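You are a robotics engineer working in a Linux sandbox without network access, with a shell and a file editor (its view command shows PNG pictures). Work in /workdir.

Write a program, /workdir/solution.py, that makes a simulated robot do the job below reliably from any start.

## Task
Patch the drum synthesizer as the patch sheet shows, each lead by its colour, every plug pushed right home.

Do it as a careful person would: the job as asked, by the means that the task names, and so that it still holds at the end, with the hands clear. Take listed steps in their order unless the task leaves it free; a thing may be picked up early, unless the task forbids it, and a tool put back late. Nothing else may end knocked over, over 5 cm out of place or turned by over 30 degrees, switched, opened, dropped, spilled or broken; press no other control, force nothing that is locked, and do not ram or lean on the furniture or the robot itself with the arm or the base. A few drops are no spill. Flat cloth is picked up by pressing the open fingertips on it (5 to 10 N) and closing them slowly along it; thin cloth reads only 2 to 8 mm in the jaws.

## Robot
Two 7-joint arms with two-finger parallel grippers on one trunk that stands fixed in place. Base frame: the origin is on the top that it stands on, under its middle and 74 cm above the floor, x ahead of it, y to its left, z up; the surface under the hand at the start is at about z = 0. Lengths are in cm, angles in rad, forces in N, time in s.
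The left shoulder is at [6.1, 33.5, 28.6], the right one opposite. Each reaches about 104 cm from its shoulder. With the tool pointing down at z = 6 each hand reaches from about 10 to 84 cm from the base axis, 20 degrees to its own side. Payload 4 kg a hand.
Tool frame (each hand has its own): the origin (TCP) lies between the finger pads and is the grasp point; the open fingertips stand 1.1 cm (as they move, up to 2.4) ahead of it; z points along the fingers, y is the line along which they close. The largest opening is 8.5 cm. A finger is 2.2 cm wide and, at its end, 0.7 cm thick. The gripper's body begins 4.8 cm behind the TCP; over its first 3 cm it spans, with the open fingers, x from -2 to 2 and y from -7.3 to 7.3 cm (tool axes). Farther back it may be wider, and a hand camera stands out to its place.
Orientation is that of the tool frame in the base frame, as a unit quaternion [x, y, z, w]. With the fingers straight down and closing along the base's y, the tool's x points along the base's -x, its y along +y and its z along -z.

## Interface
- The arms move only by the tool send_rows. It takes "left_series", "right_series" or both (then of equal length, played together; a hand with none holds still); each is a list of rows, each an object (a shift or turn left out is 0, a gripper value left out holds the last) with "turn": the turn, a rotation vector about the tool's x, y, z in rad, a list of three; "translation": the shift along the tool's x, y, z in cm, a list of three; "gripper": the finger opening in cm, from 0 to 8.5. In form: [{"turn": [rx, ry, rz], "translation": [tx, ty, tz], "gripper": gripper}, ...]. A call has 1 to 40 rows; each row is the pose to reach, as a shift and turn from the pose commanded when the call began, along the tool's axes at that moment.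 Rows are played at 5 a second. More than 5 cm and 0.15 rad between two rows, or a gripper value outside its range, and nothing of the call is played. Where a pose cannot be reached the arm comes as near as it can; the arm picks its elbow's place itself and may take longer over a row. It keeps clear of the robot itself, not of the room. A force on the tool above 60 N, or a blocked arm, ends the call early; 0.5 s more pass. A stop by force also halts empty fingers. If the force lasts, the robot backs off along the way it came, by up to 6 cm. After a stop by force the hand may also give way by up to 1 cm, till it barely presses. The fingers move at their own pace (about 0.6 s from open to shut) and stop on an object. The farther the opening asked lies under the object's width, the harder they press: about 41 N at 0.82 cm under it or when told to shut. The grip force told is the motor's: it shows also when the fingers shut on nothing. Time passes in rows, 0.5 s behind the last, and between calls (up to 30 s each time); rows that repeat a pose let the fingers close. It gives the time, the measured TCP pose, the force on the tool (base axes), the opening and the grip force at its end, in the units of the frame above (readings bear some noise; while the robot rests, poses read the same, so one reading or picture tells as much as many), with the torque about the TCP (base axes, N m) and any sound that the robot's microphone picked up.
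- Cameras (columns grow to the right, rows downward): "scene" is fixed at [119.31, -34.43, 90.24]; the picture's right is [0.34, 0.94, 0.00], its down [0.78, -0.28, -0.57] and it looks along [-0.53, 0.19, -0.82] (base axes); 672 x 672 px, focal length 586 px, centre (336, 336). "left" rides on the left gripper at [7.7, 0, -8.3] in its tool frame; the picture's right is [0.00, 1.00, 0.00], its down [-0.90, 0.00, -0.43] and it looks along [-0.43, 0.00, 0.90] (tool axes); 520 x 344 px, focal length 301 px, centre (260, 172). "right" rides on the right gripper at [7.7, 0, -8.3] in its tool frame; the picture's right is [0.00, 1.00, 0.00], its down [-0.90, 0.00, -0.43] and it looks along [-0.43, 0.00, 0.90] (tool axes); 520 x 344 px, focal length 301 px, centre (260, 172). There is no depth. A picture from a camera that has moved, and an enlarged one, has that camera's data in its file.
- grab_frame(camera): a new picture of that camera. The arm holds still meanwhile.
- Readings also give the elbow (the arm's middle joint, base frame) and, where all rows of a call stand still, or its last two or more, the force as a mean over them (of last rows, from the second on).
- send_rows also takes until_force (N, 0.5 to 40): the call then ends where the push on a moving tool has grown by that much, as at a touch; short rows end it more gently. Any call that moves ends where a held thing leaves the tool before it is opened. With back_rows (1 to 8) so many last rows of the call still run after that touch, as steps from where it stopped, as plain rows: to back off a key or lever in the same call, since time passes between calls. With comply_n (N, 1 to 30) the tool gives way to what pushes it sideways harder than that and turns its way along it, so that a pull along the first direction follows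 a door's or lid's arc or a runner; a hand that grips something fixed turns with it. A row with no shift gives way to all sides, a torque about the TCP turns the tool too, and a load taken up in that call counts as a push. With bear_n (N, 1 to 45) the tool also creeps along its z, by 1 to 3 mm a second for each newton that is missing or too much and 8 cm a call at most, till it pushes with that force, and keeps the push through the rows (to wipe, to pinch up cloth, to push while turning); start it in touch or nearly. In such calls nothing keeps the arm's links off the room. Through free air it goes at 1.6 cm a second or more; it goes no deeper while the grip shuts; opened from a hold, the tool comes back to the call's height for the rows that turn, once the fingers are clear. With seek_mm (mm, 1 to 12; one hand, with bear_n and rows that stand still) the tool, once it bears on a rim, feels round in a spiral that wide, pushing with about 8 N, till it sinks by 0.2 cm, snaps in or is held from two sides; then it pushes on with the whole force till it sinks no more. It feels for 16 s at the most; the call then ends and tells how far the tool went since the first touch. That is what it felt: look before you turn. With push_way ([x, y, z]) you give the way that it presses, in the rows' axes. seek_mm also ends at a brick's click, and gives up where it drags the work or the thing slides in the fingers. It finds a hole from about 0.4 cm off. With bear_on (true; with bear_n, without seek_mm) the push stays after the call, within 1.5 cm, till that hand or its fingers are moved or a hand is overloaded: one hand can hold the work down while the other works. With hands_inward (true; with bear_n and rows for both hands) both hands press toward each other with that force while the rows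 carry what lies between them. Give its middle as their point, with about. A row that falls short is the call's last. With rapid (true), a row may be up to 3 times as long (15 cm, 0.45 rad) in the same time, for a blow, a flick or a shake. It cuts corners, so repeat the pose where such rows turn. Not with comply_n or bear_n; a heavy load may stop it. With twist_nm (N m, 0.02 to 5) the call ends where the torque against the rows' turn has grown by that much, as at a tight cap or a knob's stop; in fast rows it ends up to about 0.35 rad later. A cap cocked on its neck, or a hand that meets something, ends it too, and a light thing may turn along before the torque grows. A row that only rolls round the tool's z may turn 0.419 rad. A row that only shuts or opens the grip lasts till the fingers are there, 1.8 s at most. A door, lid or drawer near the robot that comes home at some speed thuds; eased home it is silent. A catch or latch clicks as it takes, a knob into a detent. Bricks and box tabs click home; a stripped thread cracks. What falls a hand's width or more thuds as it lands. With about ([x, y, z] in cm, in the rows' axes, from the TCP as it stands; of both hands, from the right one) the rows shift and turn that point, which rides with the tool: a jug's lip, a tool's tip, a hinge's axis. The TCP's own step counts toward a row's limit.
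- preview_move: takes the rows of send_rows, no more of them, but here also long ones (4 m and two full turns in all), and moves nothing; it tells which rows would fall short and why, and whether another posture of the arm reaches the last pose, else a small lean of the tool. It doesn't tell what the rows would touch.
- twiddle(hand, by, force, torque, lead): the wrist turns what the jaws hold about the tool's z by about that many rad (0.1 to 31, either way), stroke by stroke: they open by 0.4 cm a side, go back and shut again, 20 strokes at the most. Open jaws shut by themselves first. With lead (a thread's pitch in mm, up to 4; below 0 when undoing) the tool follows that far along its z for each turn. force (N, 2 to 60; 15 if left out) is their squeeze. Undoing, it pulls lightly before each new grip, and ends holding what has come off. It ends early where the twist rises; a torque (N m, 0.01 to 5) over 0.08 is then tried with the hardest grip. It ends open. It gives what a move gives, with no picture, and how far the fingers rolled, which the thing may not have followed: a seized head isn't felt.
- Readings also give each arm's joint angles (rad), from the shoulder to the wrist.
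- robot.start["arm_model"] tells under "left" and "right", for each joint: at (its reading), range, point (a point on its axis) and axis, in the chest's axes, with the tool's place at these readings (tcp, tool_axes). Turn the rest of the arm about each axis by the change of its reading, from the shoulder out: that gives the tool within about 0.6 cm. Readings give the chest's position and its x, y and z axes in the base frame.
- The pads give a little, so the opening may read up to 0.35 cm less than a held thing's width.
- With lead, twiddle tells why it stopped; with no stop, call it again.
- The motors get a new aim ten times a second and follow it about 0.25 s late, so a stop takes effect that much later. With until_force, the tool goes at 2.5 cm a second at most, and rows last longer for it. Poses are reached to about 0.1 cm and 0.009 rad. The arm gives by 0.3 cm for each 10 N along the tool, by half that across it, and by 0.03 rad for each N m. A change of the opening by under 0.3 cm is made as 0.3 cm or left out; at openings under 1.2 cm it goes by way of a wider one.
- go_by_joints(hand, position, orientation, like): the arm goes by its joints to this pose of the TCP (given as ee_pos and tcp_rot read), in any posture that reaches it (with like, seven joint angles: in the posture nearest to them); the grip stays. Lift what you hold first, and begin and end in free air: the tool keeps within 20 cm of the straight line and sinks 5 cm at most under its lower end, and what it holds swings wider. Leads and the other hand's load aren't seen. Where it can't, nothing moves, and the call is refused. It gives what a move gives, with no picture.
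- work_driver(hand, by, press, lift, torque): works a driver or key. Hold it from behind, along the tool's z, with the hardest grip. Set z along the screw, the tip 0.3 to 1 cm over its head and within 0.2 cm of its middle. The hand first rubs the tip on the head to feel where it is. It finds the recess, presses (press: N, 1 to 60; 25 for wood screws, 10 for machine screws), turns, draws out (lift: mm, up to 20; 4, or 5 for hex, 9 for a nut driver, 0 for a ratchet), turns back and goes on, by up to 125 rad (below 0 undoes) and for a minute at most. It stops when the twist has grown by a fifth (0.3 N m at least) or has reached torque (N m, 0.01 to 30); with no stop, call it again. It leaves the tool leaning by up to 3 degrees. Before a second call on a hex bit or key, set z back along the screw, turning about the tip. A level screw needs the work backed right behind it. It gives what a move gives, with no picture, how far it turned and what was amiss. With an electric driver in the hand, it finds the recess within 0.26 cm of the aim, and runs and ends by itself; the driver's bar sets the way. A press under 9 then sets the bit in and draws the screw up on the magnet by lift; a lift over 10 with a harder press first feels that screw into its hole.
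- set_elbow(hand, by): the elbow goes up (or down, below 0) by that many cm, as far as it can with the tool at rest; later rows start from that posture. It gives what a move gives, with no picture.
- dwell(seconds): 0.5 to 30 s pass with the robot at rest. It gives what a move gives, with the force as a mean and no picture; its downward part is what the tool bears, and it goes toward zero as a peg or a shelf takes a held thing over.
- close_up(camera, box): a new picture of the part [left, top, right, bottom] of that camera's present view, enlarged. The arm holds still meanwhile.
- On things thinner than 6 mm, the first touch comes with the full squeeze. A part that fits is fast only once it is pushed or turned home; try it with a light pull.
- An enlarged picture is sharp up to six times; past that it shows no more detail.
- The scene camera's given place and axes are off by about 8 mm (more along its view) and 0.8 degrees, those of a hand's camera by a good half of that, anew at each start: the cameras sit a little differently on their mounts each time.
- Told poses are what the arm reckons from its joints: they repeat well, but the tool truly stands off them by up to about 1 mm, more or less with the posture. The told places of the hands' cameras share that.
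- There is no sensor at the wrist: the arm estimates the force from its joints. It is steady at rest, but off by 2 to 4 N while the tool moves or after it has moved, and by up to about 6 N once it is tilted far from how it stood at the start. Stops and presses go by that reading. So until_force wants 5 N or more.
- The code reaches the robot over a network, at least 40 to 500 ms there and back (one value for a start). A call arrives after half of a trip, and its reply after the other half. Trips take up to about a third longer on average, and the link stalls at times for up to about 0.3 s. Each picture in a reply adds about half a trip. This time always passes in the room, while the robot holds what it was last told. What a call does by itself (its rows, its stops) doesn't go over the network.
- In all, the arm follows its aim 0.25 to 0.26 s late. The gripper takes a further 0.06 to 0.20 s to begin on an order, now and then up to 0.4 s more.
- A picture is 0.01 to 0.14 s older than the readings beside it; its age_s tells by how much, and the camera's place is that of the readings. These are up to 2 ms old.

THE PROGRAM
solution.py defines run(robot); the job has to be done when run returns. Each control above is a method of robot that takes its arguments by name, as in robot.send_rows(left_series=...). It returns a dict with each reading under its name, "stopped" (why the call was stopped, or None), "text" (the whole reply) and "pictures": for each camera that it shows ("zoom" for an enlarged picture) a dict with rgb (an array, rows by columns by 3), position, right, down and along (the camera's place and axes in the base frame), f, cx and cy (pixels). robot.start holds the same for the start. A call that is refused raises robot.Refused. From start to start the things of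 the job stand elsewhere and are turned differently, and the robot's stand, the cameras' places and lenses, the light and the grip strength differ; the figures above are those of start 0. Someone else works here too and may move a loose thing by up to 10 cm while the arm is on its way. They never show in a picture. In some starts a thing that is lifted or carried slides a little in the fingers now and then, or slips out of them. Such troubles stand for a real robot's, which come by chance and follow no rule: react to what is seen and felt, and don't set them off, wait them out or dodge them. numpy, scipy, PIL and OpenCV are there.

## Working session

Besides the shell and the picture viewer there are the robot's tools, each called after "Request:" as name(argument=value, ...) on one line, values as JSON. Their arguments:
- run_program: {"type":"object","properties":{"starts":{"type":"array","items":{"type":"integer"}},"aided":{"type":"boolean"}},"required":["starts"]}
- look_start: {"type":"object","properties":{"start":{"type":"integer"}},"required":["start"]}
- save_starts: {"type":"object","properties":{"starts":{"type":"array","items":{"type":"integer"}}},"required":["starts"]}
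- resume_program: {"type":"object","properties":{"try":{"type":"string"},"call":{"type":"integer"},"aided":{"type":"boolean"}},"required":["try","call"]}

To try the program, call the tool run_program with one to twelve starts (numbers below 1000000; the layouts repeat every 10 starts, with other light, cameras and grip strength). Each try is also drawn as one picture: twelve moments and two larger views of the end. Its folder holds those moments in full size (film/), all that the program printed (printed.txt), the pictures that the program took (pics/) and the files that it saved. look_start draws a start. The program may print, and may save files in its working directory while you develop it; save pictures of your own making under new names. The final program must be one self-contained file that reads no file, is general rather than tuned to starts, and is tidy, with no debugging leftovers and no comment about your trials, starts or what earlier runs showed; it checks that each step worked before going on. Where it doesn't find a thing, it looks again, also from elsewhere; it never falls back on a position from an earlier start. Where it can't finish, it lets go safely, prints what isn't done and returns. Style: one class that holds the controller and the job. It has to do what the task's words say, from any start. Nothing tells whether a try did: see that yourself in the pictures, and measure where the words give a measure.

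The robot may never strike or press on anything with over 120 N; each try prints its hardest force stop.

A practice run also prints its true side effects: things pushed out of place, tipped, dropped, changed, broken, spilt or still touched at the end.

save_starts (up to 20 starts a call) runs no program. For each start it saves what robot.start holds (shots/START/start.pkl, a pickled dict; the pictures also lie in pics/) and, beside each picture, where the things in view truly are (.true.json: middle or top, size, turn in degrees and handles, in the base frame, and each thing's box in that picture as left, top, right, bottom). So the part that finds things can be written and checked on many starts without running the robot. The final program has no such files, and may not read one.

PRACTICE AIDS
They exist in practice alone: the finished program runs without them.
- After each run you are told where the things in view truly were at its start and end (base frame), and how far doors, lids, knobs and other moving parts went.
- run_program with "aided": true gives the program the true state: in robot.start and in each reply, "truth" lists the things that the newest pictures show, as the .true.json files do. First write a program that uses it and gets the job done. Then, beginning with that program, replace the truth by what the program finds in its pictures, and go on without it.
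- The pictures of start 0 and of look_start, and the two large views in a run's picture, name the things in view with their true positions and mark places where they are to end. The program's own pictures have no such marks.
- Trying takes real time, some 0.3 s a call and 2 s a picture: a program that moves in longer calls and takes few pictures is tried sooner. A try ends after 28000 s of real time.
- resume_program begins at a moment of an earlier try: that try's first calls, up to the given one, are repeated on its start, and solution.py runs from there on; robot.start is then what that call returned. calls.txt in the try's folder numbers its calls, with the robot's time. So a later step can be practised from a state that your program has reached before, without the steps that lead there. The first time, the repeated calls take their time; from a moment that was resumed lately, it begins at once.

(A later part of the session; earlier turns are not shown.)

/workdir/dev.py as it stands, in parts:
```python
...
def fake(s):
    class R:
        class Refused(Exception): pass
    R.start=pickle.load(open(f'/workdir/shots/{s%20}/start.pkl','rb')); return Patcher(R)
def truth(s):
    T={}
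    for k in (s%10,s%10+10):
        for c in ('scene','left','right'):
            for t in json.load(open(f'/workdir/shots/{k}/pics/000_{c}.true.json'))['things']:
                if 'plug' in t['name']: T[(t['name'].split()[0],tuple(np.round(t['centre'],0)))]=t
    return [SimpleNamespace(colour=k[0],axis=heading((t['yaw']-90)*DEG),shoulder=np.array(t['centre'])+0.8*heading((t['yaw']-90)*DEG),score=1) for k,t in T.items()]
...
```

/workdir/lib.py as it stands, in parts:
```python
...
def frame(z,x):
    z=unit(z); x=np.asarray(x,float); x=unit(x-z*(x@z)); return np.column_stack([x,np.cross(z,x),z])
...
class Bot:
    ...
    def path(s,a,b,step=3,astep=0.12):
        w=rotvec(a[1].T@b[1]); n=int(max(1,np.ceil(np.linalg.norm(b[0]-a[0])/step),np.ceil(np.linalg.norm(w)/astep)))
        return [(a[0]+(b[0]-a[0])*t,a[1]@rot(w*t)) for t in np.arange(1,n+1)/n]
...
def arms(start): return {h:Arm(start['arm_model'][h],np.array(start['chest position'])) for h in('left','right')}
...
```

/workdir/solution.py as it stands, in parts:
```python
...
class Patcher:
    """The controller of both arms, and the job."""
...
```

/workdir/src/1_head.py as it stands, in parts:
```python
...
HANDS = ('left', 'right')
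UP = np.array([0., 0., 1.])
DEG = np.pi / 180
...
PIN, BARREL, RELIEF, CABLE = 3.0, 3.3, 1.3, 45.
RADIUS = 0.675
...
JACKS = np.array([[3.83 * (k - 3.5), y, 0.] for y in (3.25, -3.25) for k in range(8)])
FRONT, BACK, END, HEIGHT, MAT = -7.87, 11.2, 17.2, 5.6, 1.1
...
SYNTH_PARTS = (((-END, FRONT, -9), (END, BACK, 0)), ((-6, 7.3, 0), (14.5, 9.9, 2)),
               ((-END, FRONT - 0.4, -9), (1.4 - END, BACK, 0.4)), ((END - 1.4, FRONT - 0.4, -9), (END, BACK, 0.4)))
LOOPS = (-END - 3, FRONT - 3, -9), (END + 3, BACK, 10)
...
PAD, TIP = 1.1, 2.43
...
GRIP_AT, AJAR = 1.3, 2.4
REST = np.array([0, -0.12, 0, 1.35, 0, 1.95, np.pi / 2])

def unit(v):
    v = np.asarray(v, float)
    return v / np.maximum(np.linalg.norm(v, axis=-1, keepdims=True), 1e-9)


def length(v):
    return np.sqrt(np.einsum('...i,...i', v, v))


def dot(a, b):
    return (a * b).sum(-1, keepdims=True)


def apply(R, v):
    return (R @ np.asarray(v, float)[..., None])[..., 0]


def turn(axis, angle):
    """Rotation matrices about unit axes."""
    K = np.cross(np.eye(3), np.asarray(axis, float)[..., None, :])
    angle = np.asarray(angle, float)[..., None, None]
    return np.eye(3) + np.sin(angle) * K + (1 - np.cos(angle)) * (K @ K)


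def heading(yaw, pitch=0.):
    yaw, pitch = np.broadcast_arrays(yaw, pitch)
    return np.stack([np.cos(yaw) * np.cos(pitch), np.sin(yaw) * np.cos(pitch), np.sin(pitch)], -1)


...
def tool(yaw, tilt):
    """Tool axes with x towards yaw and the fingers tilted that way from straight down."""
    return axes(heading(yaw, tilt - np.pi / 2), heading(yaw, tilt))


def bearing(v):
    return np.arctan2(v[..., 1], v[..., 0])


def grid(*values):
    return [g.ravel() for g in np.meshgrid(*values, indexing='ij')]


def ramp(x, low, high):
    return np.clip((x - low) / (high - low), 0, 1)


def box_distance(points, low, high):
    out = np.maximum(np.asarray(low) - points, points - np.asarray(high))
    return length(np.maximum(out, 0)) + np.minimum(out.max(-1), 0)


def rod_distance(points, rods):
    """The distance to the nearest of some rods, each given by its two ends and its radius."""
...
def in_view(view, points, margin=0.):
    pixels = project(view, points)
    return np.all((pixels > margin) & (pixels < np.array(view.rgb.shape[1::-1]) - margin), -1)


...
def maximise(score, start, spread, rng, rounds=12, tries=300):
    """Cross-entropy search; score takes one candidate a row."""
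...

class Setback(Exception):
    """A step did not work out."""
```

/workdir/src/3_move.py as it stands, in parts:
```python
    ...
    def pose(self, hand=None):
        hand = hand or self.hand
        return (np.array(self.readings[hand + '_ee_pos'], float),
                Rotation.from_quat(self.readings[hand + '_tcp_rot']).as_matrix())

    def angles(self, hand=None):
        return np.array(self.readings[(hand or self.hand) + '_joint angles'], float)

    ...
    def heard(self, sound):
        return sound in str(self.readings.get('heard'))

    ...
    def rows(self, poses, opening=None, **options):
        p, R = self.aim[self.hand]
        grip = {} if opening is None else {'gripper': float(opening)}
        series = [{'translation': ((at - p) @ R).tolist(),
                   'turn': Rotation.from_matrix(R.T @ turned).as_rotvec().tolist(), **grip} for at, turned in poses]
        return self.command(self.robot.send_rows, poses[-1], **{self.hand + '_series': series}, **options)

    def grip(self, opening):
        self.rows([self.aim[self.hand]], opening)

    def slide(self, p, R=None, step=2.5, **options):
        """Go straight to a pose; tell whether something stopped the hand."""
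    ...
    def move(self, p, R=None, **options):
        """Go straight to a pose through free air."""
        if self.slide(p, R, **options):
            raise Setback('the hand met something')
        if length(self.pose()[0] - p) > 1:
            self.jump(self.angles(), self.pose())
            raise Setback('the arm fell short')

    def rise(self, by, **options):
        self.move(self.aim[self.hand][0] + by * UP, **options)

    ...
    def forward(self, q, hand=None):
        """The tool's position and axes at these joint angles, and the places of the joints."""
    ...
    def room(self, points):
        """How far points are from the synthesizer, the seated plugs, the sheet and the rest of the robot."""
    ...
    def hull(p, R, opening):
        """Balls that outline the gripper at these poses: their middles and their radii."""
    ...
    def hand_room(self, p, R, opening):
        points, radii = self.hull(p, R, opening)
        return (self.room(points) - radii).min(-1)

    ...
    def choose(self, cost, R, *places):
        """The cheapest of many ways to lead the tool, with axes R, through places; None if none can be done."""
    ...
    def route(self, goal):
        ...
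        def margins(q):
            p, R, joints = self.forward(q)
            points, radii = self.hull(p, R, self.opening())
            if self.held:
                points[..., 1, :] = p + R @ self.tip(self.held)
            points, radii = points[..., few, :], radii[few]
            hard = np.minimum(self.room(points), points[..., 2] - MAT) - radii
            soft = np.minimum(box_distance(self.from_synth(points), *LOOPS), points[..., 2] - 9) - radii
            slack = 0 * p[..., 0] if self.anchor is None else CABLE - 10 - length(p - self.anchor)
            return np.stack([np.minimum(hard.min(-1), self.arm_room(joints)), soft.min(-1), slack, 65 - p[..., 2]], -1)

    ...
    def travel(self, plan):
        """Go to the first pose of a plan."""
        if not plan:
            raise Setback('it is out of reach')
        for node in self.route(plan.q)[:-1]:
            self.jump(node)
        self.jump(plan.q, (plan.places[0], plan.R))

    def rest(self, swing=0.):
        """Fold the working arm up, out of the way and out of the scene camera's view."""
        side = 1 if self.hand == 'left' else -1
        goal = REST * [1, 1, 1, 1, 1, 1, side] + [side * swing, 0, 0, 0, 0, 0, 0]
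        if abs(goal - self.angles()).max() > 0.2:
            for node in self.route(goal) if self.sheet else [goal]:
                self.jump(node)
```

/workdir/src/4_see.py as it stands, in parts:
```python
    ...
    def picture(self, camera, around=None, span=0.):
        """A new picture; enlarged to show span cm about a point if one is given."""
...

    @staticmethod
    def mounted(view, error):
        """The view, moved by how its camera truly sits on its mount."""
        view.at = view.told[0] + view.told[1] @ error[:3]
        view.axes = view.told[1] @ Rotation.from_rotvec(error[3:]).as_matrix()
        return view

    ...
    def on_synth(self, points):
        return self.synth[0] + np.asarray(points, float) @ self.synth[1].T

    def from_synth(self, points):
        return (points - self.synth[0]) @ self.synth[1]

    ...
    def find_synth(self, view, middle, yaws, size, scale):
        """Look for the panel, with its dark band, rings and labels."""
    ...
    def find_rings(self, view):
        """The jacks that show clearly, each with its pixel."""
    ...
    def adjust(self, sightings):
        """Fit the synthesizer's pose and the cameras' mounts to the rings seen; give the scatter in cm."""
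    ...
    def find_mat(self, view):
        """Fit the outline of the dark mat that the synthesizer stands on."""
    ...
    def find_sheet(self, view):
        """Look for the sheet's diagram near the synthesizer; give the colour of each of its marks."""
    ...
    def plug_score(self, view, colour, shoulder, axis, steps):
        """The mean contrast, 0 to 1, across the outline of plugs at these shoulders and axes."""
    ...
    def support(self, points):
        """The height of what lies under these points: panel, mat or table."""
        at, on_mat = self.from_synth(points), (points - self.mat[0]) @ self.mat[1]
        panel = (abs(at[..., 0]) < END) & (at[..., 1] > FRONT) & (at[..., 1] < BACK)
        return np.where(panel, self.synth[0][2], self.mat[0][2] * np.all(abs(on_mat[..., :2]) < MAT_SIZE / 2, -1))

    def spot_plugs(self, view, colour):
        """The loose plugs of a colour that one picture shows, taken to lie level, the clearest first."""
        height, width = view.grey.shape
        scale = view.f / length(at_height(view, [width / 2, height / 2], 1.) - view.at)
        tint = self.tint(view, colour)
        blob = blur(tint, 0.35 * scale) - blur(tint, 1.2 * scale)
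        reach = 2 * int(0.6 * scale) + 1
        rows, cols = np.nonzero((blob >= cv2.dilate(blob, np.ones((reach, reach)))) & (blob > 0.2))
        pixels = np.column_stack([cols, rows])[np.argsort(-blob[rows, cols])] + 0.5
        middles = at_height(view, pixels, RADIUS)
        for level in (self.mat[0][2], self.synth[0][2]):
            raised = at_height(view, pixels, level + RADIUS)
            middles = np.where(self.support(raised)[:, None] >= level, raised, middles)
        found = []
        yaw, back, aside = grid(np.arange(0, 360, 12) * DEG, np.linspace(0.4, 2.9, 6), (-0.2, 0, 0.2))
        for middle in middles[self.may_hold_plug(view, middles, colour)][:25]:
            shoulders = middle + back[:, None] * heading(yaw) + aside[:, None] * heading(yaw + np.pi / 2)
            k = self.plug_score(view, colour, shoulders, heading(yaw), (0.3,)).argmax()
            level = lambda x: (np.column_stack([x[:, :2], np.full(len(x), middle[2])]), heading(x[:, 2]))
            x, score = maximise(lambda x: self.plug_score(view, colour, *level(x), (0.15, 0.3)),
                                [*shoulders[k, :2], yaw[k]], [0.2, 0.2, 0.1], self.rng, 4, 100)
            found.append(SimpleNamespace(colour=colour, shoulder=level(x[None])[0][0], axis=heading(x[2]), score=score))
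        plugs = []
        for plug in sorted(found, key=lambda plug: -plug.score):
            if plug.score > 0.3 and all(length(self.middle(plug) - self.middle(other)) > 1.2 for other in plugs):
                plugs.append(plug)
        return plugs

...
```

```bash
cd /workdir; python3 - <<'E'
s=open('src/3_move.py').read()
s=s.replace("""        side = 1 if self.hand == 'left' else -1
        goal = REST * [1, 1, 1, 1, 1, 1, side] + [side * swing, 0, 0, 0, 0, 0, 0]
""","""        goal = np.array([swing, *REST, np.copysign(np.pi / 2, self.angles()[6])])
""")
open('src/3_move.py','w').write(s)
s=open('src/1_head.py').read()
s=s.replace("REST = np.array([0, -0.12, 0, 1.35, 0, 1.95, np.pi / 2])","SIGHT = np.array([-0.3, 0, 0.954])\nREST = -0.12, 0, 1.35, 0, 1.95")
s=s.replace("class Setback(Exception):","""def make_plug(colour, shoulder, axis, score=0.):
    return SimpleNamespace(colour=colour, shoulder=shoulder, axis=axis, score=score)


def behind(plug, distance):
    \"\"\"The point of a plug's axis that far behind its shoulder.\"\"\"
    return plug.shoulder - distance * plug.axis


class Setback(Exception):""")
open('src/1_head.py','w').write(s)
s=open('src/3_move.py').read()
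s=s.replace("R @ self.tip(self.held)","R @ behind(self.held, -PIN)")
open('src/3_move.py','w').write(s)
s=open('src/4_see.py').read()
s=s.replace("SimpleNamespace(colour=colour, shoulder=level(x[None])[0][0], axis=heading(x[2]), score=score)","make_plug(colour, level(x[None])[0][0], heading(x[2]), score)")
s=s.replace("plug.score > 0.3 and all(length(self.middle(plug) - self.middle(other)) > 1.2 for other in plugs)","plug.score > 0.4 and all(length(behind(plug, 1.6) - behind(other, 1.6)) > 1.2 for other in plugs)")
s=s.replace("""    @staticmethod
    def middle(plug):
        return plug.shoulder - BARREL / 2 * plug.axis

""","""    def fit_plug(self, views, plug):
        \"\"\"The place and direction of a plug that fit several pictures, from its outline in the first.\"\"\"
        def score(x, steps):
            shoulder, axis = x[:, :3], heading(x[:, 3], x[:, 4])
            sunk = np.maximum(self.support(shoulder - axis) + RADIUS - 0.15 - shoulder[:, 2], 0)
            likeness = np.mean([self.plug_score(view, plug.colour, shoulder, axis, steps) for view in views], 0)
            return likeness - 0.1 * abs(x[:, 4]) - 0.2 * np.minimum(sunk, 1)

        ray = unit(plug.shoulder - views[0].at)
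        depth, slant = grid(np.arange(-8, 7, 0.3), np.arange(-60, 61, 12) * DEG)
        axis = turn(unit(np.cross(ray, plug.axis)), slant) @ plug.axis
        x = np.column_stack([plug.shoulder + depth[:, None] * ray, bearing(axis), np.arcsin(axis[:, 2])])
        x = x[score(x, (0.15, 0.3)).argmax()]
        x, _ = maximise(lambda x: score(x, (0.12, 0.25)), x, [0.2, 0.2, 0.3, 0.06, 0.12], self.rng, 5, 200)
        x, value = maximise(lambda x: score(x, (0.05, 0.1, 0.2)), x, [0.08, 0.08, 0.1, 0.03, 0.05], self.rng, 6, 200)
        return make_plug(plug.colour, x[:3], heading(x[3], x[4]), value)

    def fit_held(self, view, expected):
        \"\"\"The plug between the fingers, in the tool frame.\"\"\"
        def unpack(x):
            axis = np.stack([np.sin(x[:, 0]), 0 * x[:, 0], np.cos(x[:, 0])], -1)
            return pinch + x[:, 1:2] * axis + x[:, 2:3] * np.cross([0, 1, 0], axis) + x[:, 3:] * [0, 1, 0], axis

        def score(x, steps):
            shoulder, axis = unpack(x)
            doubt = ((x[:, 0] - slant) / 1.) ** 2 + (x[:, 2] / 1.6) ** 2 + (x[:, 3] / 2) ** 2
            return self.plug_score(view, expected.colour, p + shoulder @ R.T, axis @ R.T, steps) - doubt

        (p, R), slant, pinch = self.pose(), self.slant(expected), behind(expected, self.grip_place(expected))
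        x = np.column_stack(grid(slant + np.arange(-30, 31, 10) * DEG, np.arange(-1.5, 4.6, 0.15), [0], [0]))
        x = x[score(x, (0.15, 0.3)).argmax()]
        x, _ = maximise(lambda x: score(x, (0.08, 0.16)), x, [0.1, 0.2, 0.2, 0.05], self.rng, 5, 200)
        x, value = maximise(lambda x: score(x, (0.03, 0.06, 0.12)), x, [0.05, 0.08, 0.1, 0.03], self.rng, 6, 200)
        shoulder, axis = unpack(x[None])
        return make_plug(expected.colour, shoulder[0], axis[0], value)

    @staticmethod
    def slant(held):
        \"\"\"The angle from the fingers to the held plug, towards the camera's side.\"\"\"
        return np.arctan2(held.axis[0], held.axis[2])

    @staticmethod
    def grip_place(held):
        \"\"\"How far behind its shoulder the held plug comes out from between the pads.\"\"\"
        x, _, z = held.axis
        return max((held.shoulder[2] - TIP) / max(z, 1e-3) if z > 0 else -9,
                   (np.sign(x) * held.shoulder[0] - PAD) / max(abs(x), 1e-3))

""")
open('src/4_see.py','w').write(s)
E
cat > src/5_job.py <<'E'
    # ------------------------------------------------------------------ looking about

    def viewpoint(self, target, like, distance=22., across=None):
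        """Plan to see a target from above with the tool turned much like this; from two sides of a line if given."""
        yaw, tilt, roll, far = grid(bearing(like[:, 0]) + np.arange(0, 360, 20) * DEG, np.arange(-15, 76, 15) * DEG,
                                    np.array([-25, 0, 25]) * DEG, distance + np.array([0, 5, 11]))
        R = turn(heading(yaw), roll) @ tool(yaw, tilt)
        sight = R @ SIGHT
        p = target - far[:, None] * sight - R @ self.mount[self.hand][0]
        cost = 0.7 * (3 - (like * R).sum((1, 2))) + 2.5 * (1 + sight[:, 2]) + 0.06 * (far - distance)
        places = [p]
        if across is not None:
            aside = unit(np.cross(sight, across))
            aside *= np.where(dot(aside, p - self.pose()[0]) > 0, 0.2, -0.2) * far[:, None]
            places = [p - aside, p + aside]
        for place in places:
            tips = place + TIP * R[:, :, 2]
            cost[(tips[:, 2] < 7) | (box_distance(self.from_synth(tips), *LOOPS) < 0)] = np.inf
            left = np.flatnonzero(np.isfinite(cost))
            cost[left[self.hand_room(place[left], R[left], AJAR) < 3]] = np.inf
        return self.choose(cost, R, *places)

    def facing(self, yaw, tilt):
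        """Tool axes turned by yaw from the way that the synthesizer faces."""
        return tool(self.yaw(self.synth) - np.pi / 2 + yaw, tilt)

    def survey(self):
        """Find the synthesizer, its mat and the sheet, and read which jacks each lead joins."""
        for swing in (0, 0.6, -0.6):
            for self.hand in HANDS[::-1]:
                self.rest(swing)
            view = self.picture('scene')
            _, (middle, R) = self.find_synth(view, np.array([60, 0, MAT + HEIGHT]), np.arange(0, 360, 4) * DEG, (170, 170), 2)
            close = self.picture('scene', middle, 45)
            likeness, self.synth = self.find_synth(close, middle, bearing(R[:, 0]) + np.arange(-4, 4.1, 0.5) * DEG, (38, 22), 5)
            if likeness < 0.5:
                continue
            self.sightings = [(close, self.find_rings(close))]
            self.find_mat(view)
            marks = self.find_sheet(view) or ()
            patch = {colour: [k for k, mark in enumerate(marks) if mark == colour] for colour in set(marks) - {None}}
            if patch and all(len(jacks) == 2 for jacks in patch.values()):
                self.patch = self.patch or patch
                self.hand = min(HANDS, key=lambda hand: length(self.arms[hand].shoulder - self.synth[0]))
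                self.calibrate()
                self.find_mat(self.mounted(view, self.mount_error['scene']))
                self.find_sheet(view)
                return
        raise Setback('the synthesizer or its sheet was not found')

    def calibrate(self):
        """See the jacks from several sides, to learn just where they are and how the hand camera sits."""
        good = 0
        for yaw, tilt in ((-60, 45), (60, 45), (90, 0), (0, 15), (-90, 0), (0, 50), (180, 30)):
            plan = self.viewpoint(self.synth[0], self.facing(yaw * DEG, tilt * DEG), 27.)
            if not plan:
                continue
            self.travel(plan)
            view, known = self.picture(self.hand), self.synth
            yaws = self.yaw(known) + np.arange(-3, 3.1, 0.5) * DEG
            likeness, found = self.find_synth(view, known[0], yaws, (38, 22), 5)
            self.synth = found if likeness > 0.35 else known
            rings = self.find_rings(view)
            self.synth = known
            if len(rings) >= 3:
                self.sightings.append((view, rings))
                good += 1
                if self.adjust([sighting for sighting in self.sightings if sighting[1]]) < 0.08 and good >= 4:
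                    return
        raise Setback('the jacks could not be measured')

    def spot_all(self):
        """Note the loose plugs that the scene camera shows."""
        view = self.picture('scene')
        for colour, jacks in self.patch.items():
            count = len(set(jacks) - self.seated)
            self.loose[colour] = self.spot_plugs(view, colour)[:count + 3] if count else []

    def confirm(self, colour):
        """Keep those of the noted plugs of a colour that an enlarged picture bears out."""
        found, views = [], []
        for guess in self.loose[colour]:
            if not any(in_view(view, guess.shoulder, 120) for view in views):
                views.append(self.picture('scene', guess.shoulder, 36))
                found += [plug for plug in self.spot_plugs(views[-1], colour) if plug.score > 0.55
                          and all(length(plug.shoulder - other.shoulder) > 1.2 for other in found)]
        count = len(set(self.patch[colour]) - self.seated)
        self.loose[colour] = sorted(found, key=lambda plug: -plug.score)[:count + 1]
        return sorted(self.loose[colour][:count], key=lambda plug: self.to_synth(plug.shoulder)) + self.loose[colour][count:]

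    def to_synth(self, points):
        return box_distance(self.from_synth(points), *SYNTH_PARTS[0])

    def guesses(self, colour):
        """Where loose plugs of a colour seem to be; looks ever further."""
        for clear_view in (False, True):
            if clear_view:
                self.rest()
            self.spot_all()
            yield from self.confirm(colour)
        for x, y in ((0, -8), (-28, 0), (0, 8), (30, 0), (-30, 20), (45, -5)):
            plan = self.viewpoint(self.on_synth([x, y, -3]), self.facing(0, 15 * DEG), 34.)
            if plan:
                self.travel(plan)
                yield from [plug for plug in self.spot_plugs(self.picture(self.hand), colour)[:2] if plug.score > 0.5]

    def examine(self, guess, like):
        """Look closely at a plug from two sides; give it, and the pictures."""
        plan = self.viewpoint(behind(guess, 1), like, across=guess.axis)
        self.travel(plan)
        views = [self.picture(self.hand)]
        self.move(plan.places[1], opening=AJAR)
        views.append(self.picture(self.hand))
        for pair in (views, views[::-1]):
            plugs = [self.fit_plug(pair, plug) for plug in self.spot_plugs(pair[0], guess.colour)[:3]]
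            plugs = [plug for plug in plugs if plug.score > 0.5]
            if plugs:
                return max(plugs, key=lambda plug: plug.score - 0.08 * min(length(plug.shoulder - guess.shoulder), 5)), views
        return None, views

    # ------------------------------------------------------------------ picking up

    def neighbours(self, plug):
        """The other loose plugs, as rods."""
        return [(behind(other, -PIN), behind(other, BARREL), RADIUS) for colour, plugs in self.loose.items()
                for other in plugs[:len(set(self.patch[colour]) - self.seated)]
                if colour != plug.colour or length(other.shoulder - plug.shoulder) > 1.5]

    def grasp(self, plug):
        """Plan to take a plug by its barrel, if possible with the fingers tilted towards its tip."""
        tilt, skew, roll, back = grid(np.array([0, 18, 24, 30, 37, 44, 51, 57]) * DEG, np.arange(-60, 61, 12) * DEG,
                                      np.array([-60, -35, -16, -8, 0, 8, 16, 35, 60]) * DEG, (0, 1))
        yaw, pitch = bearing(plug.axis) + skew + np.pi * back, np.arcsin(plug.axis[2]) * (1 - 2 * back)
        R = turn(heading(yaw, pitch), roll) @ tool(yaw, tilt + pitch)
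        opening = np.minimum(AJAR + 2.6 * abs(np.tan(skew)) + 2 * RADIUS * (1 / np.cos(skew) - 1), 8.4)
        depth = np.where(tilt > 0, np.minimum(0.58, 1.4 * np.sin(tilt)), 0.58)
        pinch = np.where(tilt[:, None] > 0, np.column_stack([np.minimum(0.58 / np.maximum(np.sin(tilt), 0.1), 1.4) - PAD,
                                                             0 * tilt, TIP + 0 * tilt]), [PAD, 0, TIP - 0.58])
        aim = plug.shoulder - np.where(back, BARREL - 0.7, GRIP_AT)[:, None] * plug.axis
        p = aim - apply(R, pinch)
        points, radii = self.hull(p, R, opening)
        floor = self.support(behind(plug, 1.6))
        lift = np.maximum(floor + 0.06 - (points[..., 2] - radii).min(1), 0)
        p, points, depth = p + lift[:, None] * UP, points + lift[:, None, None] * UP, depth - lift
        cost = (0.3 * ((tilt - 31 * DEG) / (15 * DEG)) ** 2 + (skew / (30 * DEG)) ** 2 + (roll / (25 * DEG)) ** 2
                + ((0.58 - depth) / 0.25) ** 2 + 7 * back)
        left = np.flatnonzero(depth > 0.12)
        gap = (self.room(points[left]) - radii).min(1)
        crowd = (rod_distance(points[left, :12], self.neighbours(plug))).min(1)
        cost[depth <= 0.12] = np.inf
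        cost[left] += np.where(gap < 0.25, np.inf, 0.6 * ramp(gap, 1, 0.25) + 3 * ramp(crowd, 0.3, -0.3))
        plan = self.choose(cost, R, p + 6 * UP, p, p + 13 * UP)
        if plan:
            plan.opening = opening[plan.index]
            axis = plan.R.T @ plug.axis * [1, 0, 1]
            plan.held = make_plug(plug.colour, plan.R.T @ (aim[plan.index] - plan.places[1]) * [1, 0, 1]
                                  + length(aim[plan.index] - plug.shoulder) * unit(axis), unit(axis))
        return plan

    def find_loose(self, colour):
        """A loose plug of the colour that can be taken, the plan to take it, and pictures of it."""
        for guess in self.guesses(colour):
            plan = self.grasp(guess)
            plug, views = self.examine(guess, plan.R if plan else self.facing(0, 30 * DEG))
            plan = plug and self.grasp(plug)
            if plan:
                return plug, plan, views
        raise Setback('no plug was found within reach')

    def pick(self, colour):
        plug, plan, views = self.find_loose(colour)
        self.travel(plan)
        self.grip(plan.opening)
        view = self.picture(self.hand)
        if self.plug_score(view, colour, plug.shoulder[None], plug.axis[None], (0.2, 0.3))[0] < 0.3:
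            raise Setback('the plug has moved')
        self.move(plan.places[1] + 2.5 * UP, until_force=12)
        if self.slide(plan.places[1], step=0.4, until_force=7) and self.pose()[0][2] > plan.places[1][2] + 0.45:
            raise Setback('something is under the fingers')
        self.grip(0)
        if not 1.1 < self.opening() < 1.6:
            self.grip(plan.opening)
            raise Setback('the fingers did not close on the barrel')
        self.held = plan.held
        self.move(plan.places[2])
        self.look_in_hand()

    def look_in_hand(self):
        p, R = self.pose()
        self.held = self.fit_held(self.picture(self.hand, p + R @ [0.5, 0, TIP], 10), self.held)

    def lay_down(self):
        """Put the held plug down where there is room to take it better."""
        x, y, yaw = grid(np.arange(-32, 41, 4), (-14.5, -9, -3, 3), np.arange(-60, 61, 30) * DEG)
        place = self.on_synth(np.column_stack([x, y, 0 * x - HEIGHT]))
        place[:, 2] = self.support(place)
        slant = self.slant(self.held)
        R = tool(bearing(place - self.synth[0]) + yaw + np.pi * (slant < 0), np.clip(np.pi / 2 - abs(slant), -0.3, 0.9))
        p = place - R @ behind(self.held, GRIP_AT)
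        points, radii = self.hull(p, R, AJAR)
        ends = p[:, None] + np.array([behind(self.held, -PIN), behind(self.held, BARREL)]) @ R.swapaxes(1, 2)
        p[:, 2] += place[:, 2] + np.maximum(0.2 - (points[..., 2] - radii).min(1), 0.7 - ends[..., 2].min(1))
        leads = [(tip, tip + 4 * (rear - tip), radius) for tip, rear, radius in self.neighbours(self.held)]
        cost = yaw ** 2 + 0.03 * length(place - self.pose()[0]) + 4 * ramp(rod_distance(place, leads), 6, 2)
        cost[(self.to_synth(place) < 6.5) | (self.hand_room(p, R, AJAR) < 1)] = np.inf
        if self.anchor is not None:
            cost[length(place - self.anchor) > CABLE - 14] = np.inf
        plan = self.choose(cost, R, p + 13 * UP, p)
        self.travel(plan)
        self.slide(plan.places[1], until_force=7)
        self.let_go()

    def let_go(self):
        self.held = None
        self.grip(AJAR)
        self.rise(10, step=1.5)

    # ------------------------------------------------------------------ plugging in

    def stand_up(self):
        """Swing the plug in the fingers till it points nearly along them, its tail on the synthesizer's edge."""
        place = self.grip_place(self.held)
        pinch, tail, edge = behind(self.held, place), min(3., BARREL + RELIEF - 0.3 - place), -PAD - 0.2
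        slant = np.arcsin(min((pinch[0] - edge) / tail, 0.85))
        last = pinch[2] - tail * np.cos(slant)
        axis = np.array([np.sin(0.85 * slant), 0, np.cos(0.85 * slant)])
        expected = make_plug(self.held.colour, pinch + place * axis, axis)
        x, tilt = grid(np.arange(-14, 14.1, 1.), np.arange(17, 36, 3) * DEG)
        R, corner = self.facing(0 * x, tilt), self.on_synth(np.column_stack([x, 0 * x + FRONT, 0 * x]))
        first, end = corner - R @ [edge, 0, TIP + 0.7], corner - R @ [edge, 0, last]
        gap = self.hand_room(end + 0.8 * R[:, :, 0], R, self.opening())
        cost = 3 * tilt + 0.02 * length(corner - self.pose()[0]) + 0.3 * ramp(abs(x), 10, 14)
        cost += ramp(rod_distance(corner, [(a, a + UP, 0) for a in self.on_synth(JACKS[list(self.seated)])]), 7, 4.5)
        cost[(gap < 0.7) | ((end + R @ behind(expected, -PIN))[:, 2] < self.mat[0][2] + 0.45)] = np.inf
        plan = self.choose(cost, R, first + 11 * UP, first, end)
        self.travel(plan)
        self.move(plan.places[1], until_force=12)
        self.slide(plan.places[2], step=0.35, until_force=30)
        self.held = expected
        self.slide(self.aim[self.hand][0] + plan.R @ [0.8, 0, -0.5], step=0.5)
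        self.move(plan.places[0] + 4 * UP)
        self.look_in_hand()

    def upright(self, jack, held, height):
        """Plan to bring a plug straight down into a jack, from this height of its tip."""
        R = tool(np.arange(0, 360, 15) * DEG, -self.slant(held))
        home = self.on_synth(JACKS[jack]) - R @ held.shoulder
        points, radii = self.hull(home, R, AJAR)
        gap = (self.room(points[:, 6:]) - radii[6:]).min(1)
        return self.choose(np.where(gap < 0, np.inf, ramp(gap, 1.2, 0)), R, home + (PIN + height) * UP, home)

    def tip_height(self):
        p, R = self.pose()
        return (p + R @ behind(self.held, -PIN))[2] - self.synth[0][2]

    def insert(self, jack):
        plan = self.upright(jack, self.held, 11)
        self.travel(plan)
        self.move(plan.places[1] + (PIN + 2.5) * UP, until_force=10)
        self.look_in_hand()
        R = tool(bearing(plan.R[:, 0]), -self.slant(self.held))
        home = self.on_synth(JACKS[jack]) - R @ self.held.shoulder
        self.move(home + (PIN + 0.9) * UP, R, step=1, until_force=10)
        if self.slide(home + (PIN - 1.2) * UP, step=0.2, until_force=6) and self.tip_height() > -0.6:
            self.rows([self.aim[self.hand]] * 2, bear_n=15, seek_mm=7, push_way=(-UP @ R).tolist())
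            if self.tip_height() > -0.8:
                raise Setback('the plug did not find its jack')
        if not self.push_home():
            raise Setback('the plug did not snap home')
        self.seated.add(jack)
        self.let_go()

    def push_home(self):
        for force in (28, 40):
            if self.heard('snap'):
                break
            self.slide(self.aim[self.hand][0] - (self.tip_height() + PIN + 0.3 + force / 25) * UP, step=0.3, until_force=force)
        return self.heard('snap')

    # ------------------------------------------------------------------ the job

    def patch_plug(self, colour):
        """Bring one loose plug of the colour into one of its jacks."""
        free = [jack for jack in self.patch[colour] if jack not in self.seated]
        mate = self.seated.intersection(self.patch[colour])
        self.anchor = None
        self.pick(colour)
        origin = self.pose()[0]
        self.anchor = self.on_synth(JACKS[mate.pop()]) + 5 * UP if mate else None
        if self.held.axis[0] < 0 or not 0.8 < self.grip_place(self.held) < 2.2:
            return self.lay_down()
        self.stand_up()
        self.insert(min(free, key=lambda jack: length(self.on_synth(JACKS[jack]) - origin)))

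    def recover(self):
        """Get the hand free and empty."""
        try:
            self.slide(self.aim[self.hand][0] + max(0., 24 - self.pose()[0][2]) * UP, step=1.5)
            if self.held:
                self.lay_down()
        except Setback:
            self.held = None
            self.grip(AJAR)

    def next_colour(self):
        def rank(colour):
            nearest = min((self.to_synth(plug.shoulder) for plug in self.loose[colour][:2]), default=50)
            return self.setbacks[colour] // 2, -len(self.seated.intersection(self.patch[colour])), nearest

        return min((colour for colour, jacks in self.patch.items()
                    if not self.seated.issuperset(jacks) and self.setbacks[colour] < 8), key=rank, default=None)

    def run(self):
        for self.hand in HANDS:
            self.slide(self.aim[self.hand][0] + 10 * UP, opening=AJAR)
        self.survey()
        self.spot_all()
        while colour := self.next_colour():
            count = len(self.seated)
            try:
                self.patch_plug(colour)
            except Setback as setback:
                print(f'{colour} lead: {setback}')
                self.recover()
            self.setbacks[colour] += len(self.seated) == count
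        self.anchor = None
        self.rest()


def run(robot):
    Patcher(robot).run()
E
cat > build.sh <<'E'
#!/bin/sh
cd /workdir; cat src/[0-9]*.py > solution.py
if [ "$1" = dev ]; then printf '\n\nimport sys; sys.path.insert(0,"/workdir")\nexec(open("/workdir/dbg.py").read())\n' >> solution.py; fi
E
./build.sh; cat > t7.py <<'E'
from dev import *
W=pickle.load(open('/tmp/world.pkl','rb'))
def world(s):
    P=fake(s); P.synth,P.mat,P.sheet=W[s]
    T=truth(s); P.patch={'red':[0,13],'blue':[1,10],'yellow':[2,12],'white':[3,11],'orange':[4,14],'green':[5,15]}
    P.loose={c:[p for p in T if p.colour==c] for c in P.patch}
    P.readings=dict(P.readings)
    for h in HANDS: setq(P,h,np.array([0,*REST,1.57]))
    P.hand=min(HANDS,key=lambda h:length(P.arms[h].shoulder-P.synth[0]))
    return P,T
def setq(P,h,q):
    p,R,_=P.forward(q,h); P.readings[h+'_joint angles']=q; P.readings[h+'_ee_pos']=p; P.readings[h+'_tcp_rot']=Rotation.from_matrix(R).as_quat(); P.readings[h+'_gripper_width']=2.4
G=grid(np.array([0, 18, 24, 30, 37, 44, 51, 57]), np.arange(-60, 61, 12),np.array([-60, -35, -16, -8, 0, 8, 16, 35, 60]), (0, 1))
if __name__=='__main__':
  for s in range(10):
    P,T=world(s); out=[]; t=time.time()
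    for p in sorted(T,key=lambda p:(p.colour,P.to_synth(p.shoulder))):
        pl=P.grasp(p)
        out.append(p.colour[0]+(' --' if not pl else ' %.1f'%pl.cost+('' if pl.cost<1.5 else '(%d,%d,%d,%d)'%tuple(g[pl.index] for g in G))))
    print(s,P.hand,' | '.join(out),'%.1fs'%((time.time()-t)/len(T)))
E
python3 t7.py
```

```text
0 right b 0.7 | b 0.8 | o 0.3 | o 0.3 | r 0.4 | r 0.4 | w 0.4 | w 0.4 | y 1.3 | y 0.6 0.1s
1 left b 2.2(57,12,0,0) | b 3.2(57,24,0,0) | g 1.6(44,12,0,0) | o 2.0(51,-24,0,0) | o 5.4(57,-36,0,0) | r 11.9(24,60,0,1) | r 8.2(30,-60,0,0) | w 12.0(51,60,0,1) | w -- | y 2.1(24,24,0,0) | y 1.3 0.2s
2 right b 0.7 | b 0.7 | o 0.4 | o 0.3 | r 1.3 | r 0.3 | w 0.5 | w 1.5(30,-12,-8,0) | y 1.1 | y 0.6 0.1s
3 right b 0.7 | b 0.7 | o 0.4 | o 0.6 | r 1.1 | r 0.4 | w 0.4 | w 0.6 | y 0.8 | y 0.6 0.1s
4 right b 0.6 | b 0.6 | o 4.1(37,-48,0,0) | o 6.9(44,-60,0,0) | r 3.5(24,24,-8,0) | r 0.6 | w 5.1(44,-24,-8,0) | w 5.5(51,-48,0,0) | y 0.8 | y 0.5 0.1s
5 right b 0.7 | b 0.8 | o 0.4 | o 0.6 | r -- | r 0.5 | w 0.4 | w 0.4 | y 0.6 | y 0.6 0.1s
6 right b 0.7 | b 0.8 | o 0.6 | o 1.8(37,-12,-8,0) | r 1.1 | r 0.3 | w 0.4 | w 0.5 | y 2.1(24,36,0,0) | y 0.6 0.1s
7 right b 0.7 | b 0.7 | o 0.6 | o 1.8(24,0,-8,0) | r -- | r 0.8 | w 0.6 | w 1.3 | y 0.6 | y 0.6 0.1s
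8 right b 0.7 | b 0.8 | o 0.3 | o 0.3 | r 0.7 | r 0.3 | w 0.6 | w 0.9 | y 2.1(30,36,0,0) | y 0.6 0.1s
9 left b 2.2(57,12,0,0) | b 3.6(57,24,0,0) | g 1.6(51,12,0,0) | o 9.4(24,36,0,1) | o 7.5(37,-60,0,0) | r -- | r 8.1(30,-60,0,0) | w 5.3(51,-60,0,0) | w 12.4(57,60,0,1) | y 2.0(30,-12,0,0) | y 1.2 0.2s
```

```bash
cd /workdir; python3 -c "
import json
d=json.load(open('shots/1/pics/000_scene.true.json'))
print({k:(v if k!='things' else len(v)) for k,v in d.items()})
for t in d['things'][:4]: print(t)
print([t['name'] for t in d['things']])
"; ls runs/013_start1; grep -n "tilt\|def \|truth" runs/013_start1/solution.py | head -20; nproc; ps aux --sort=-%cpu | head -5 | cut -c1-150
```

```text
{'time_s': 0.0, 'things': 16}
{'name': 'red jack lead', 'centre': [84.6, 5.4, 0.4], 'corners': [[82.7, 16.6, 0.7], [82.7, -3.9, 0.2], [86.1, -4.2, 0.2], [86.8, 16.6, 0.7]], 'top_z': 0.7, 'box': [160, 165, 204, 275]}
{'name': 'red jack plug', 'centre': [86.9, 20.2, 0.7], 'size': [1.3, 1.3, 7.6], 'yaw': 179.0, 'tilt': 89, 'foot_top_z': [0.0, 1.4], 'box': [153, 274, 164, 317]}
{'name': 'red jack plug', 'centre': [82.7, 20.2, 0.7], 'size': [1.3, 1.3, 7.6], 'yaw': 179.0, 'tilt': 90, 'foot_top_z': [0.0, 1.3], 'box': [178, 275, 189, 318]}
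{'name': 'blue jack lead', 'centre': [17.9, 23.2, 1.4], 'corners': [[15.9, 34.4, 1.8], [16.1, 13.4, 1.3], [19.1, 13.1, 1.3], [20.1, 34.4, 1.8]], 'top_z': 1.8, 'box': [561, 281, 593, 401]}
['red jack lead', 'red jack plug', 'red jack plug', 'blue jack lead', 'blue jack plug', 'blue jack plug', 'yellow jack lead', 'yellow jack plug', 'yellow jack plug', 'white jack lead', 'white jack plug', 'white jack plug', 'orange jack lead', 'orange jack plug', 'orange jack plug', 'green jack lead']
calls.txt
film
film.png
pics
printed.txt
solution.py
3:def run(robot):
5:    def go(p,R):
8:    def plugs(col): return [t for t in b.last['truth'] if col+' jack plug' in t['name']]
9:    def held(col):
12:        sg=np.sign(np.cos(np.radians(t['yaw']-90))*R[0,0]+np.sin(np.radians(t['yaw']-90))*R[1,0]) if t['tilt']<20 else 1
13:        return c,sg*t['tilt']+lean,t
14:    def show(tag,col):
16:        print(tag,(r['stopped'] or '')[29:50],r['time_s'],r['left_ee_pos'],'F',r['left_wrist_force'],r['left_gripper_width'],r.get('heard') or '',H[0].round(2),round(H[1]),H[2]['centre'],H[2]['yaw'],H[2]['tilt'])
21:    def jack(row,i): return np.array([67.1-3.83*(i-2),23.4+6.5*row,6.7])
23:        t=min([t for t in plugs(col) if t['centre'][2]<4],key=lambda t:np.hypot(*(np.array(t['centre'][:2])-xy))); print('==',t['centre'],t['yaw'],t['tilt'])
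32:        def at(ze): return E-R@np.array([-1.3,0,ze])
2
USER       PID %CPU %MEM    VSZ   RSS TTY      STAT START   TIME COMMAND
root         1  0.1  0.3  64940 13156 ?        S<Ll 07:45   0:36 /process_api --firecracker-init --addr 0.0.0.0:2024 --max-ws-buffer-size 32768 --bloc
root      3156  0.1  0.0      0     0 ?        I    12:52   0:00 [kdamond.0]
root        15  0.0  0.0      0     0 ?        I    07:45   0:00 [rcu_preempt]
```

```bash
cd /workdir; python3 - <<'E'
s=open('src/5_job.py').read()
a=s.index("        opening = np.minimum(AJAR"); b=s.index("        points, radii = self.hull(p, R, opening)")
s=s[:a]+"""        opening = AJAR + 2.2 * abs(np.tan(skew)) + 2 * RADIUS * (1 / np.cos(skew) - 1)
        pinch = np.array([-PAD, 0, TIP]) + np.minimum(0.58 / np.maximum(np.sin(tilt), 0.1), 1.4)[:, None] * [1, 0, 0]
        pinch[tilt == 0] = PAD, 0, TIP - 0.58
        depth = (pinch[:, 0] + PAD) * np.sin(tilt) + (TIP - pinch[:, 2]) * np.cos(tilt)
        place, half = np.where(back, BARREL - 0.6, GRIP_AT)[:, None], np.where(tilt > 0, 0.6, PAD)[:, None]
        p = behind(plug, place + half * (1 - 2 * back[:, None])) + half * heading(yaw, pitch) - apply(R, pinch)
"""+s[b:]
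a=s.index("            plan.opening = opening[plan.index]"); b=s.index("        return plan\n\n    def find_loose")
s=s[:a]+"""            k = plan.index
            axis = np.array([np.cos(tilt[k]), 0, np.sin(tilt[k])]) * (1 - 2 * back[k])
            plan.opening = opening[k]
            plan.held = make_plug(plug.colour, pinch[k] - lift[k] * plan.R[2] * [1, 0, 1] + place[k] * axis, axis)
"""+s[b:]
open('src/5_job.py','w').write(s)
E
cat > dbg.py <<'E'
# development tail: logs to log.txt in the run folder, compares with truth when aided
import pickle as _pk, traceback as _tb, time as _time
np.set_printoptions(precision=2, suppress=True, linewidth=200)
_LOG=open('log.txt','w'); _DATA=[]; _N=[0]
def _log(P,*a): print('%4d %5.0f'%(_N[0],P.readings.get('time_s',0)),*a,file=_LOG,flush=True)
def print(*a,file=None,flush=False,_p=print):
    if file is None: _p('          >>',*a,file=_LOG,flush=True)
    _p(*a,file=file,flush=flush)
def _true(P,colour,near,axis):
    T=[t for t in P.readings.get('truth') or [] if t['name']==colour+' jack plug']
    if not T: return None
    t=min(T,key=lambda t:length(np.array(t['centre'])-(near-0.8*axis)))
    a=max([heading((t['yaw']+s)*DEG,(t['tilt']-90)*DEG) for s in(-90,90)],key=lambda a:a@axis)
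    return make_plug(colour,np.array(t['centre'])+0.8*a,a)
def _desc(P,p): return '%s@%.0f,%.0f s%.2f'%(P.from_synth(p.shoulder).round(1),(bearing(p.axis)-P.yaw(P.synth))/DEG%360,np.arcsin(p.axis[2])/DEG,p.score)
def _slim(v): return dict(camera=v.camera,rgb=(v.rgb*255).round().astype(np.uint8),at=v.at,axes=v.axes,f=v.f,centre=v.centre)
def _wrap(name,after=None,before=None):
    f=getattr(Patcher,name)
    def g(P,*a,**k):
        if before: before(P,*a,**k)
        r=f(P,*a,**k)
        if after: after(P,r,*a,**k)
        return r
    setattr(Patcher,name,g)
def _cmd(P,r,control,aim,**k):
    if r or P.readings.get('heard') or 'seek_mm' in k:
        _log(P,'   stop' if r else '   heard',str(P.readings['stopped'])[-150:][:110] if 'until_force' not in k else 'touch %s'%k['until_force'],P.readings.get('heard') or '','tip %.2f'%P.tip_height() if P.held else '',P.from_synth(P.pose()[0]).round(1) if P.synth else '','w%.2f'%P.opening())
_wrap('command',_cmd)
def _exam(P,r,guess,like):
    p,views=r
    if not p: _log(P,'examine: none; guess',_desc(P,guess)); _DATA.append(('lying',guess,None,_true(P,guess.colour,guess.shoulder,guess.axis),[_slim(v) for v in views],(P.synth,P.mat,P.sheet))); return
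    t=_true(P,p.colour,p.shoulder,p.axis)
    _log(P,'examine',_desc(P,p),'guess off %.1f'%length(p.shoulder-guess.shoulder),'' if not t else 'ERR %s yaw %.0f pitch %.0f'%(p.shoulder-t.shoulder,((bearing(p.axis)-bearing(t.axis))/DEG+180)%360-180,(np.arcsin(p.axis[2])-np.arcsin(t.axis[2]))/DEG))
    _DATA.append(('lying',guess,p,t,[_slim(v) for v in views],(P.synth,P.mat,P.sheet)))
_wrap('examine',_exam)
def _fl(P,r,*a):
    p,plan,_=r; f=plan.R[:,0]; _log(P,'grasp %s cost %.1f tilt %.0f skew %.0f roll %.0f open %.1f'%(P.hand,plan.cost,np.arcsin(f[2])/DEG,((bearing(f)-bearing(p.axis))/DEG+180)%360-180,np.arcsin(plan.R[2,1])/DEG,plan.opening),'q',plan.q.round(1))
_wrap('find_loose',_fl)
def _held(P,h,view,exp):
    p,R=P.pose(); t=_true(P,h.colour,p+R@h.shoulder,R@h.axis); tt=t and make_plug(t.colour,(t.shoulder-p)@R,t.axis@R)
    d=lambda h:'b%.0f s%.2f B%s'%(P.slant(h)/DEG,P.grip_place(h),behind(h,P.grip_place(h))[[0,2]])
    _log(P,'  held',d(h),'y%.2f sc%.2f w%.2f'%(h.shoulder[1],h.score,P.opening()),'| exp',d(exp),'' if not t else '| true %s TIPERR %s'%(d(tt),behind(h,-PIN)-behind(tt,-PIN)))
    _DATA.append(('held',exp,h,tt,_slim(view),(p,R)))
_wrap('fit_held',_held)
_wrap('adjust',lambda P,r,s:_log(P,'adjust %.3f'%r,[len(x[1]) for x in s],P.synth[0],'%.2f'%(P.yaw(P.synth)/DEG),{c:np.r_[e[:3],e[3:]/DEG] for c,e in P.mount_error.items() if e.any()}))
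_wrap('confirm',lambda P,r,c:_log(P,'confirm',[_desc(P,p) for p in r]))
_wrap('route',lambda P,r,g:len(r)>1 and _log(P,'   route vias',len(r)-1))
def _pp(P,c):
    _pk.dump(_DATA,open('data.pkl','wb'))
    if len(P.seated)>=_LIMIT or P.readings['time_s']>_TMAX: raise KeyboardInterrupt
    _log(P,'=====',c,sorted(P.seated))
_wrap('patch_plug',before=_pp)
_wrap('insert',before=lambda P,j:_log(P,'insert',j))
for _n in('lay_down','recover','stand_up'): _wrap(_n,before=lambda P,*a,_n=_n:_log(P,_n))
_LIMIT,_TMAX=99,2500
exec(open('/workdir/dbg_opts.py').read())
class _Count:
    def __init__(s,r): s._r=r
    def __getattr__(s,n):
        f=getattr(s._r,n)
        if n in('start','Refused'): return f
        def g(**k): _N[0]+=1; return f(**k)
        return g
def run(robot):
    P=Patcher(_Count(robot))
    try: P.run()
    except KeyboardInterrupt: pass
    except Exception: _LOG.write(_tb.format_exc()); print('CRASH')
    _log(P,'END',len(P.seated),P.setbacks,'cpu %.0f'%_time.process_time()); _pk.dump(_DATA,open('data.pkl','wb'))
E
echo "_LIMIT,_TMAX=2,260" > dbg_opts.py; ./build.sh; python3 t7.py | head -2; ./build.sh dev
```

```text
0 right b 0.7 | b 0.8 | o 0.3 | o 0.3 | r 0.4 | r 0.4 | w 0.4 | w 0.4 | y 1.3 | y 0.6 0.1s
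1 left b 2.2(57,12,0,0) | b 3.2(57,24,0,0) | g 1.6(44,12,0,0) | o 2.0(51,-24,0,0) | o 3.2(57,-36,0,0) | r 12.5(24,60,0,1) | r 5.0(30,-60,0,0) | w 12.0(51,60,0,1) | w -- | y 2.2(24,24,0,0) | y 1.3 0.1s
```

Request:
run_program(starts=[0], aided=true)

```text
start 0: the program ran to its end; ended at 268 s after 110 calls; force stops 0; side effects: none; picture: runs/015_start0/film.png
truly, at the start (base frame, cm): red jack lead middle [68.1, -39.9, 0.3]; red jack plug middle [80.9, -32.0, 0.7], turned 134.0 degrees; red jack plug middle [78.0, -28.9, 0.7], turned 134.0 degrees; blue jack lead middle [25.0, 13.7, 1.4]; blue jack plug middle [37.0, 22.7, 1.8], turned 135.0 degrees; blue jack plug middle [34.0, 25.7, 1.8], turned 135.0 degrees; yellow jack lead middle [39.1, -0.5, 1.4]; yellow jack plug middle [51.1, 8.5, 1.8], turned 135.0 degrees; yellow jack plug middle [48.2, 11.5, 1.8], turned 135.0 degrees; white jack lead middle [75.3, -40.8, 0.8]; white jack plug middle [89.7, -37.2, 0.7], turned 112.0 degrees; white jack plug middle [88.1, -33.3, 0.7], turned 112.0 degrees; orange jack lead middle [61.2, -58.5, 0.3]; orange jack plug middle [71.3, -47.4, 0.7], turned 146.0 degrees; orange jack plug middle [67.9, -45.1, 0.7], turned 146.0 degrees; green jack lead middle [32.1, 6.6, 1.4]
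truly, at the end (base frame, cm): red jack lead middle [63.7, -22.3, 6.6]; red jack plug middle [71.1, -36.9, 1.1], turned 77.0 degrees; red jack plug middle [77.3, -13.6, 1.9], turned 56.0 degrees; blue jack lead middle [25.0, 13.7, 1.4]; blue jack plug middle [37.0, 22.7, 1.8], turned 135.0 degrees; blue jack plug middle [34.0, 25.7, 1.8], turned 135.0 degrees; yellow jack lead middle [39.1, -0.2, 1.4]; yellow jack plug middle [51.3, 8.9, 1.8], turned 130.0 degrees; yellow jack plug middle [48.2, 11.5, 1.8], turned 135.0 degrees; white jack lead middle [75.3, -40.9, 0.7]; white jack plug middle [89.7, -37.1, 0.7], turned 112.0 degrees; white jack plug middle [88.0, -33.2, 0.7], turned 115.0 degrees; orange jack lead middle [61.2, -58.5, 0.3]; orange jack plug middle [71.3, -47.4, 0.7], turned 146.0 degrees; orange jack plug middle [67.8, -45.1, 0.7], turned 146.0 degrees; green jack lead middle [32.1, 6.6, 1.4]
truly, parts that move: drum synthesizer tempo knob turns from 0 (shut) to 270 (open) degrees: 100 at the start, 100 to 100 on the way, 100 at the end
yellow lead: the fingers did not close on the barrel
yellow lead: the fingers did not close on the barrel
red lead: the plug did not find its jack
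orange lead: something is under the fingers
```

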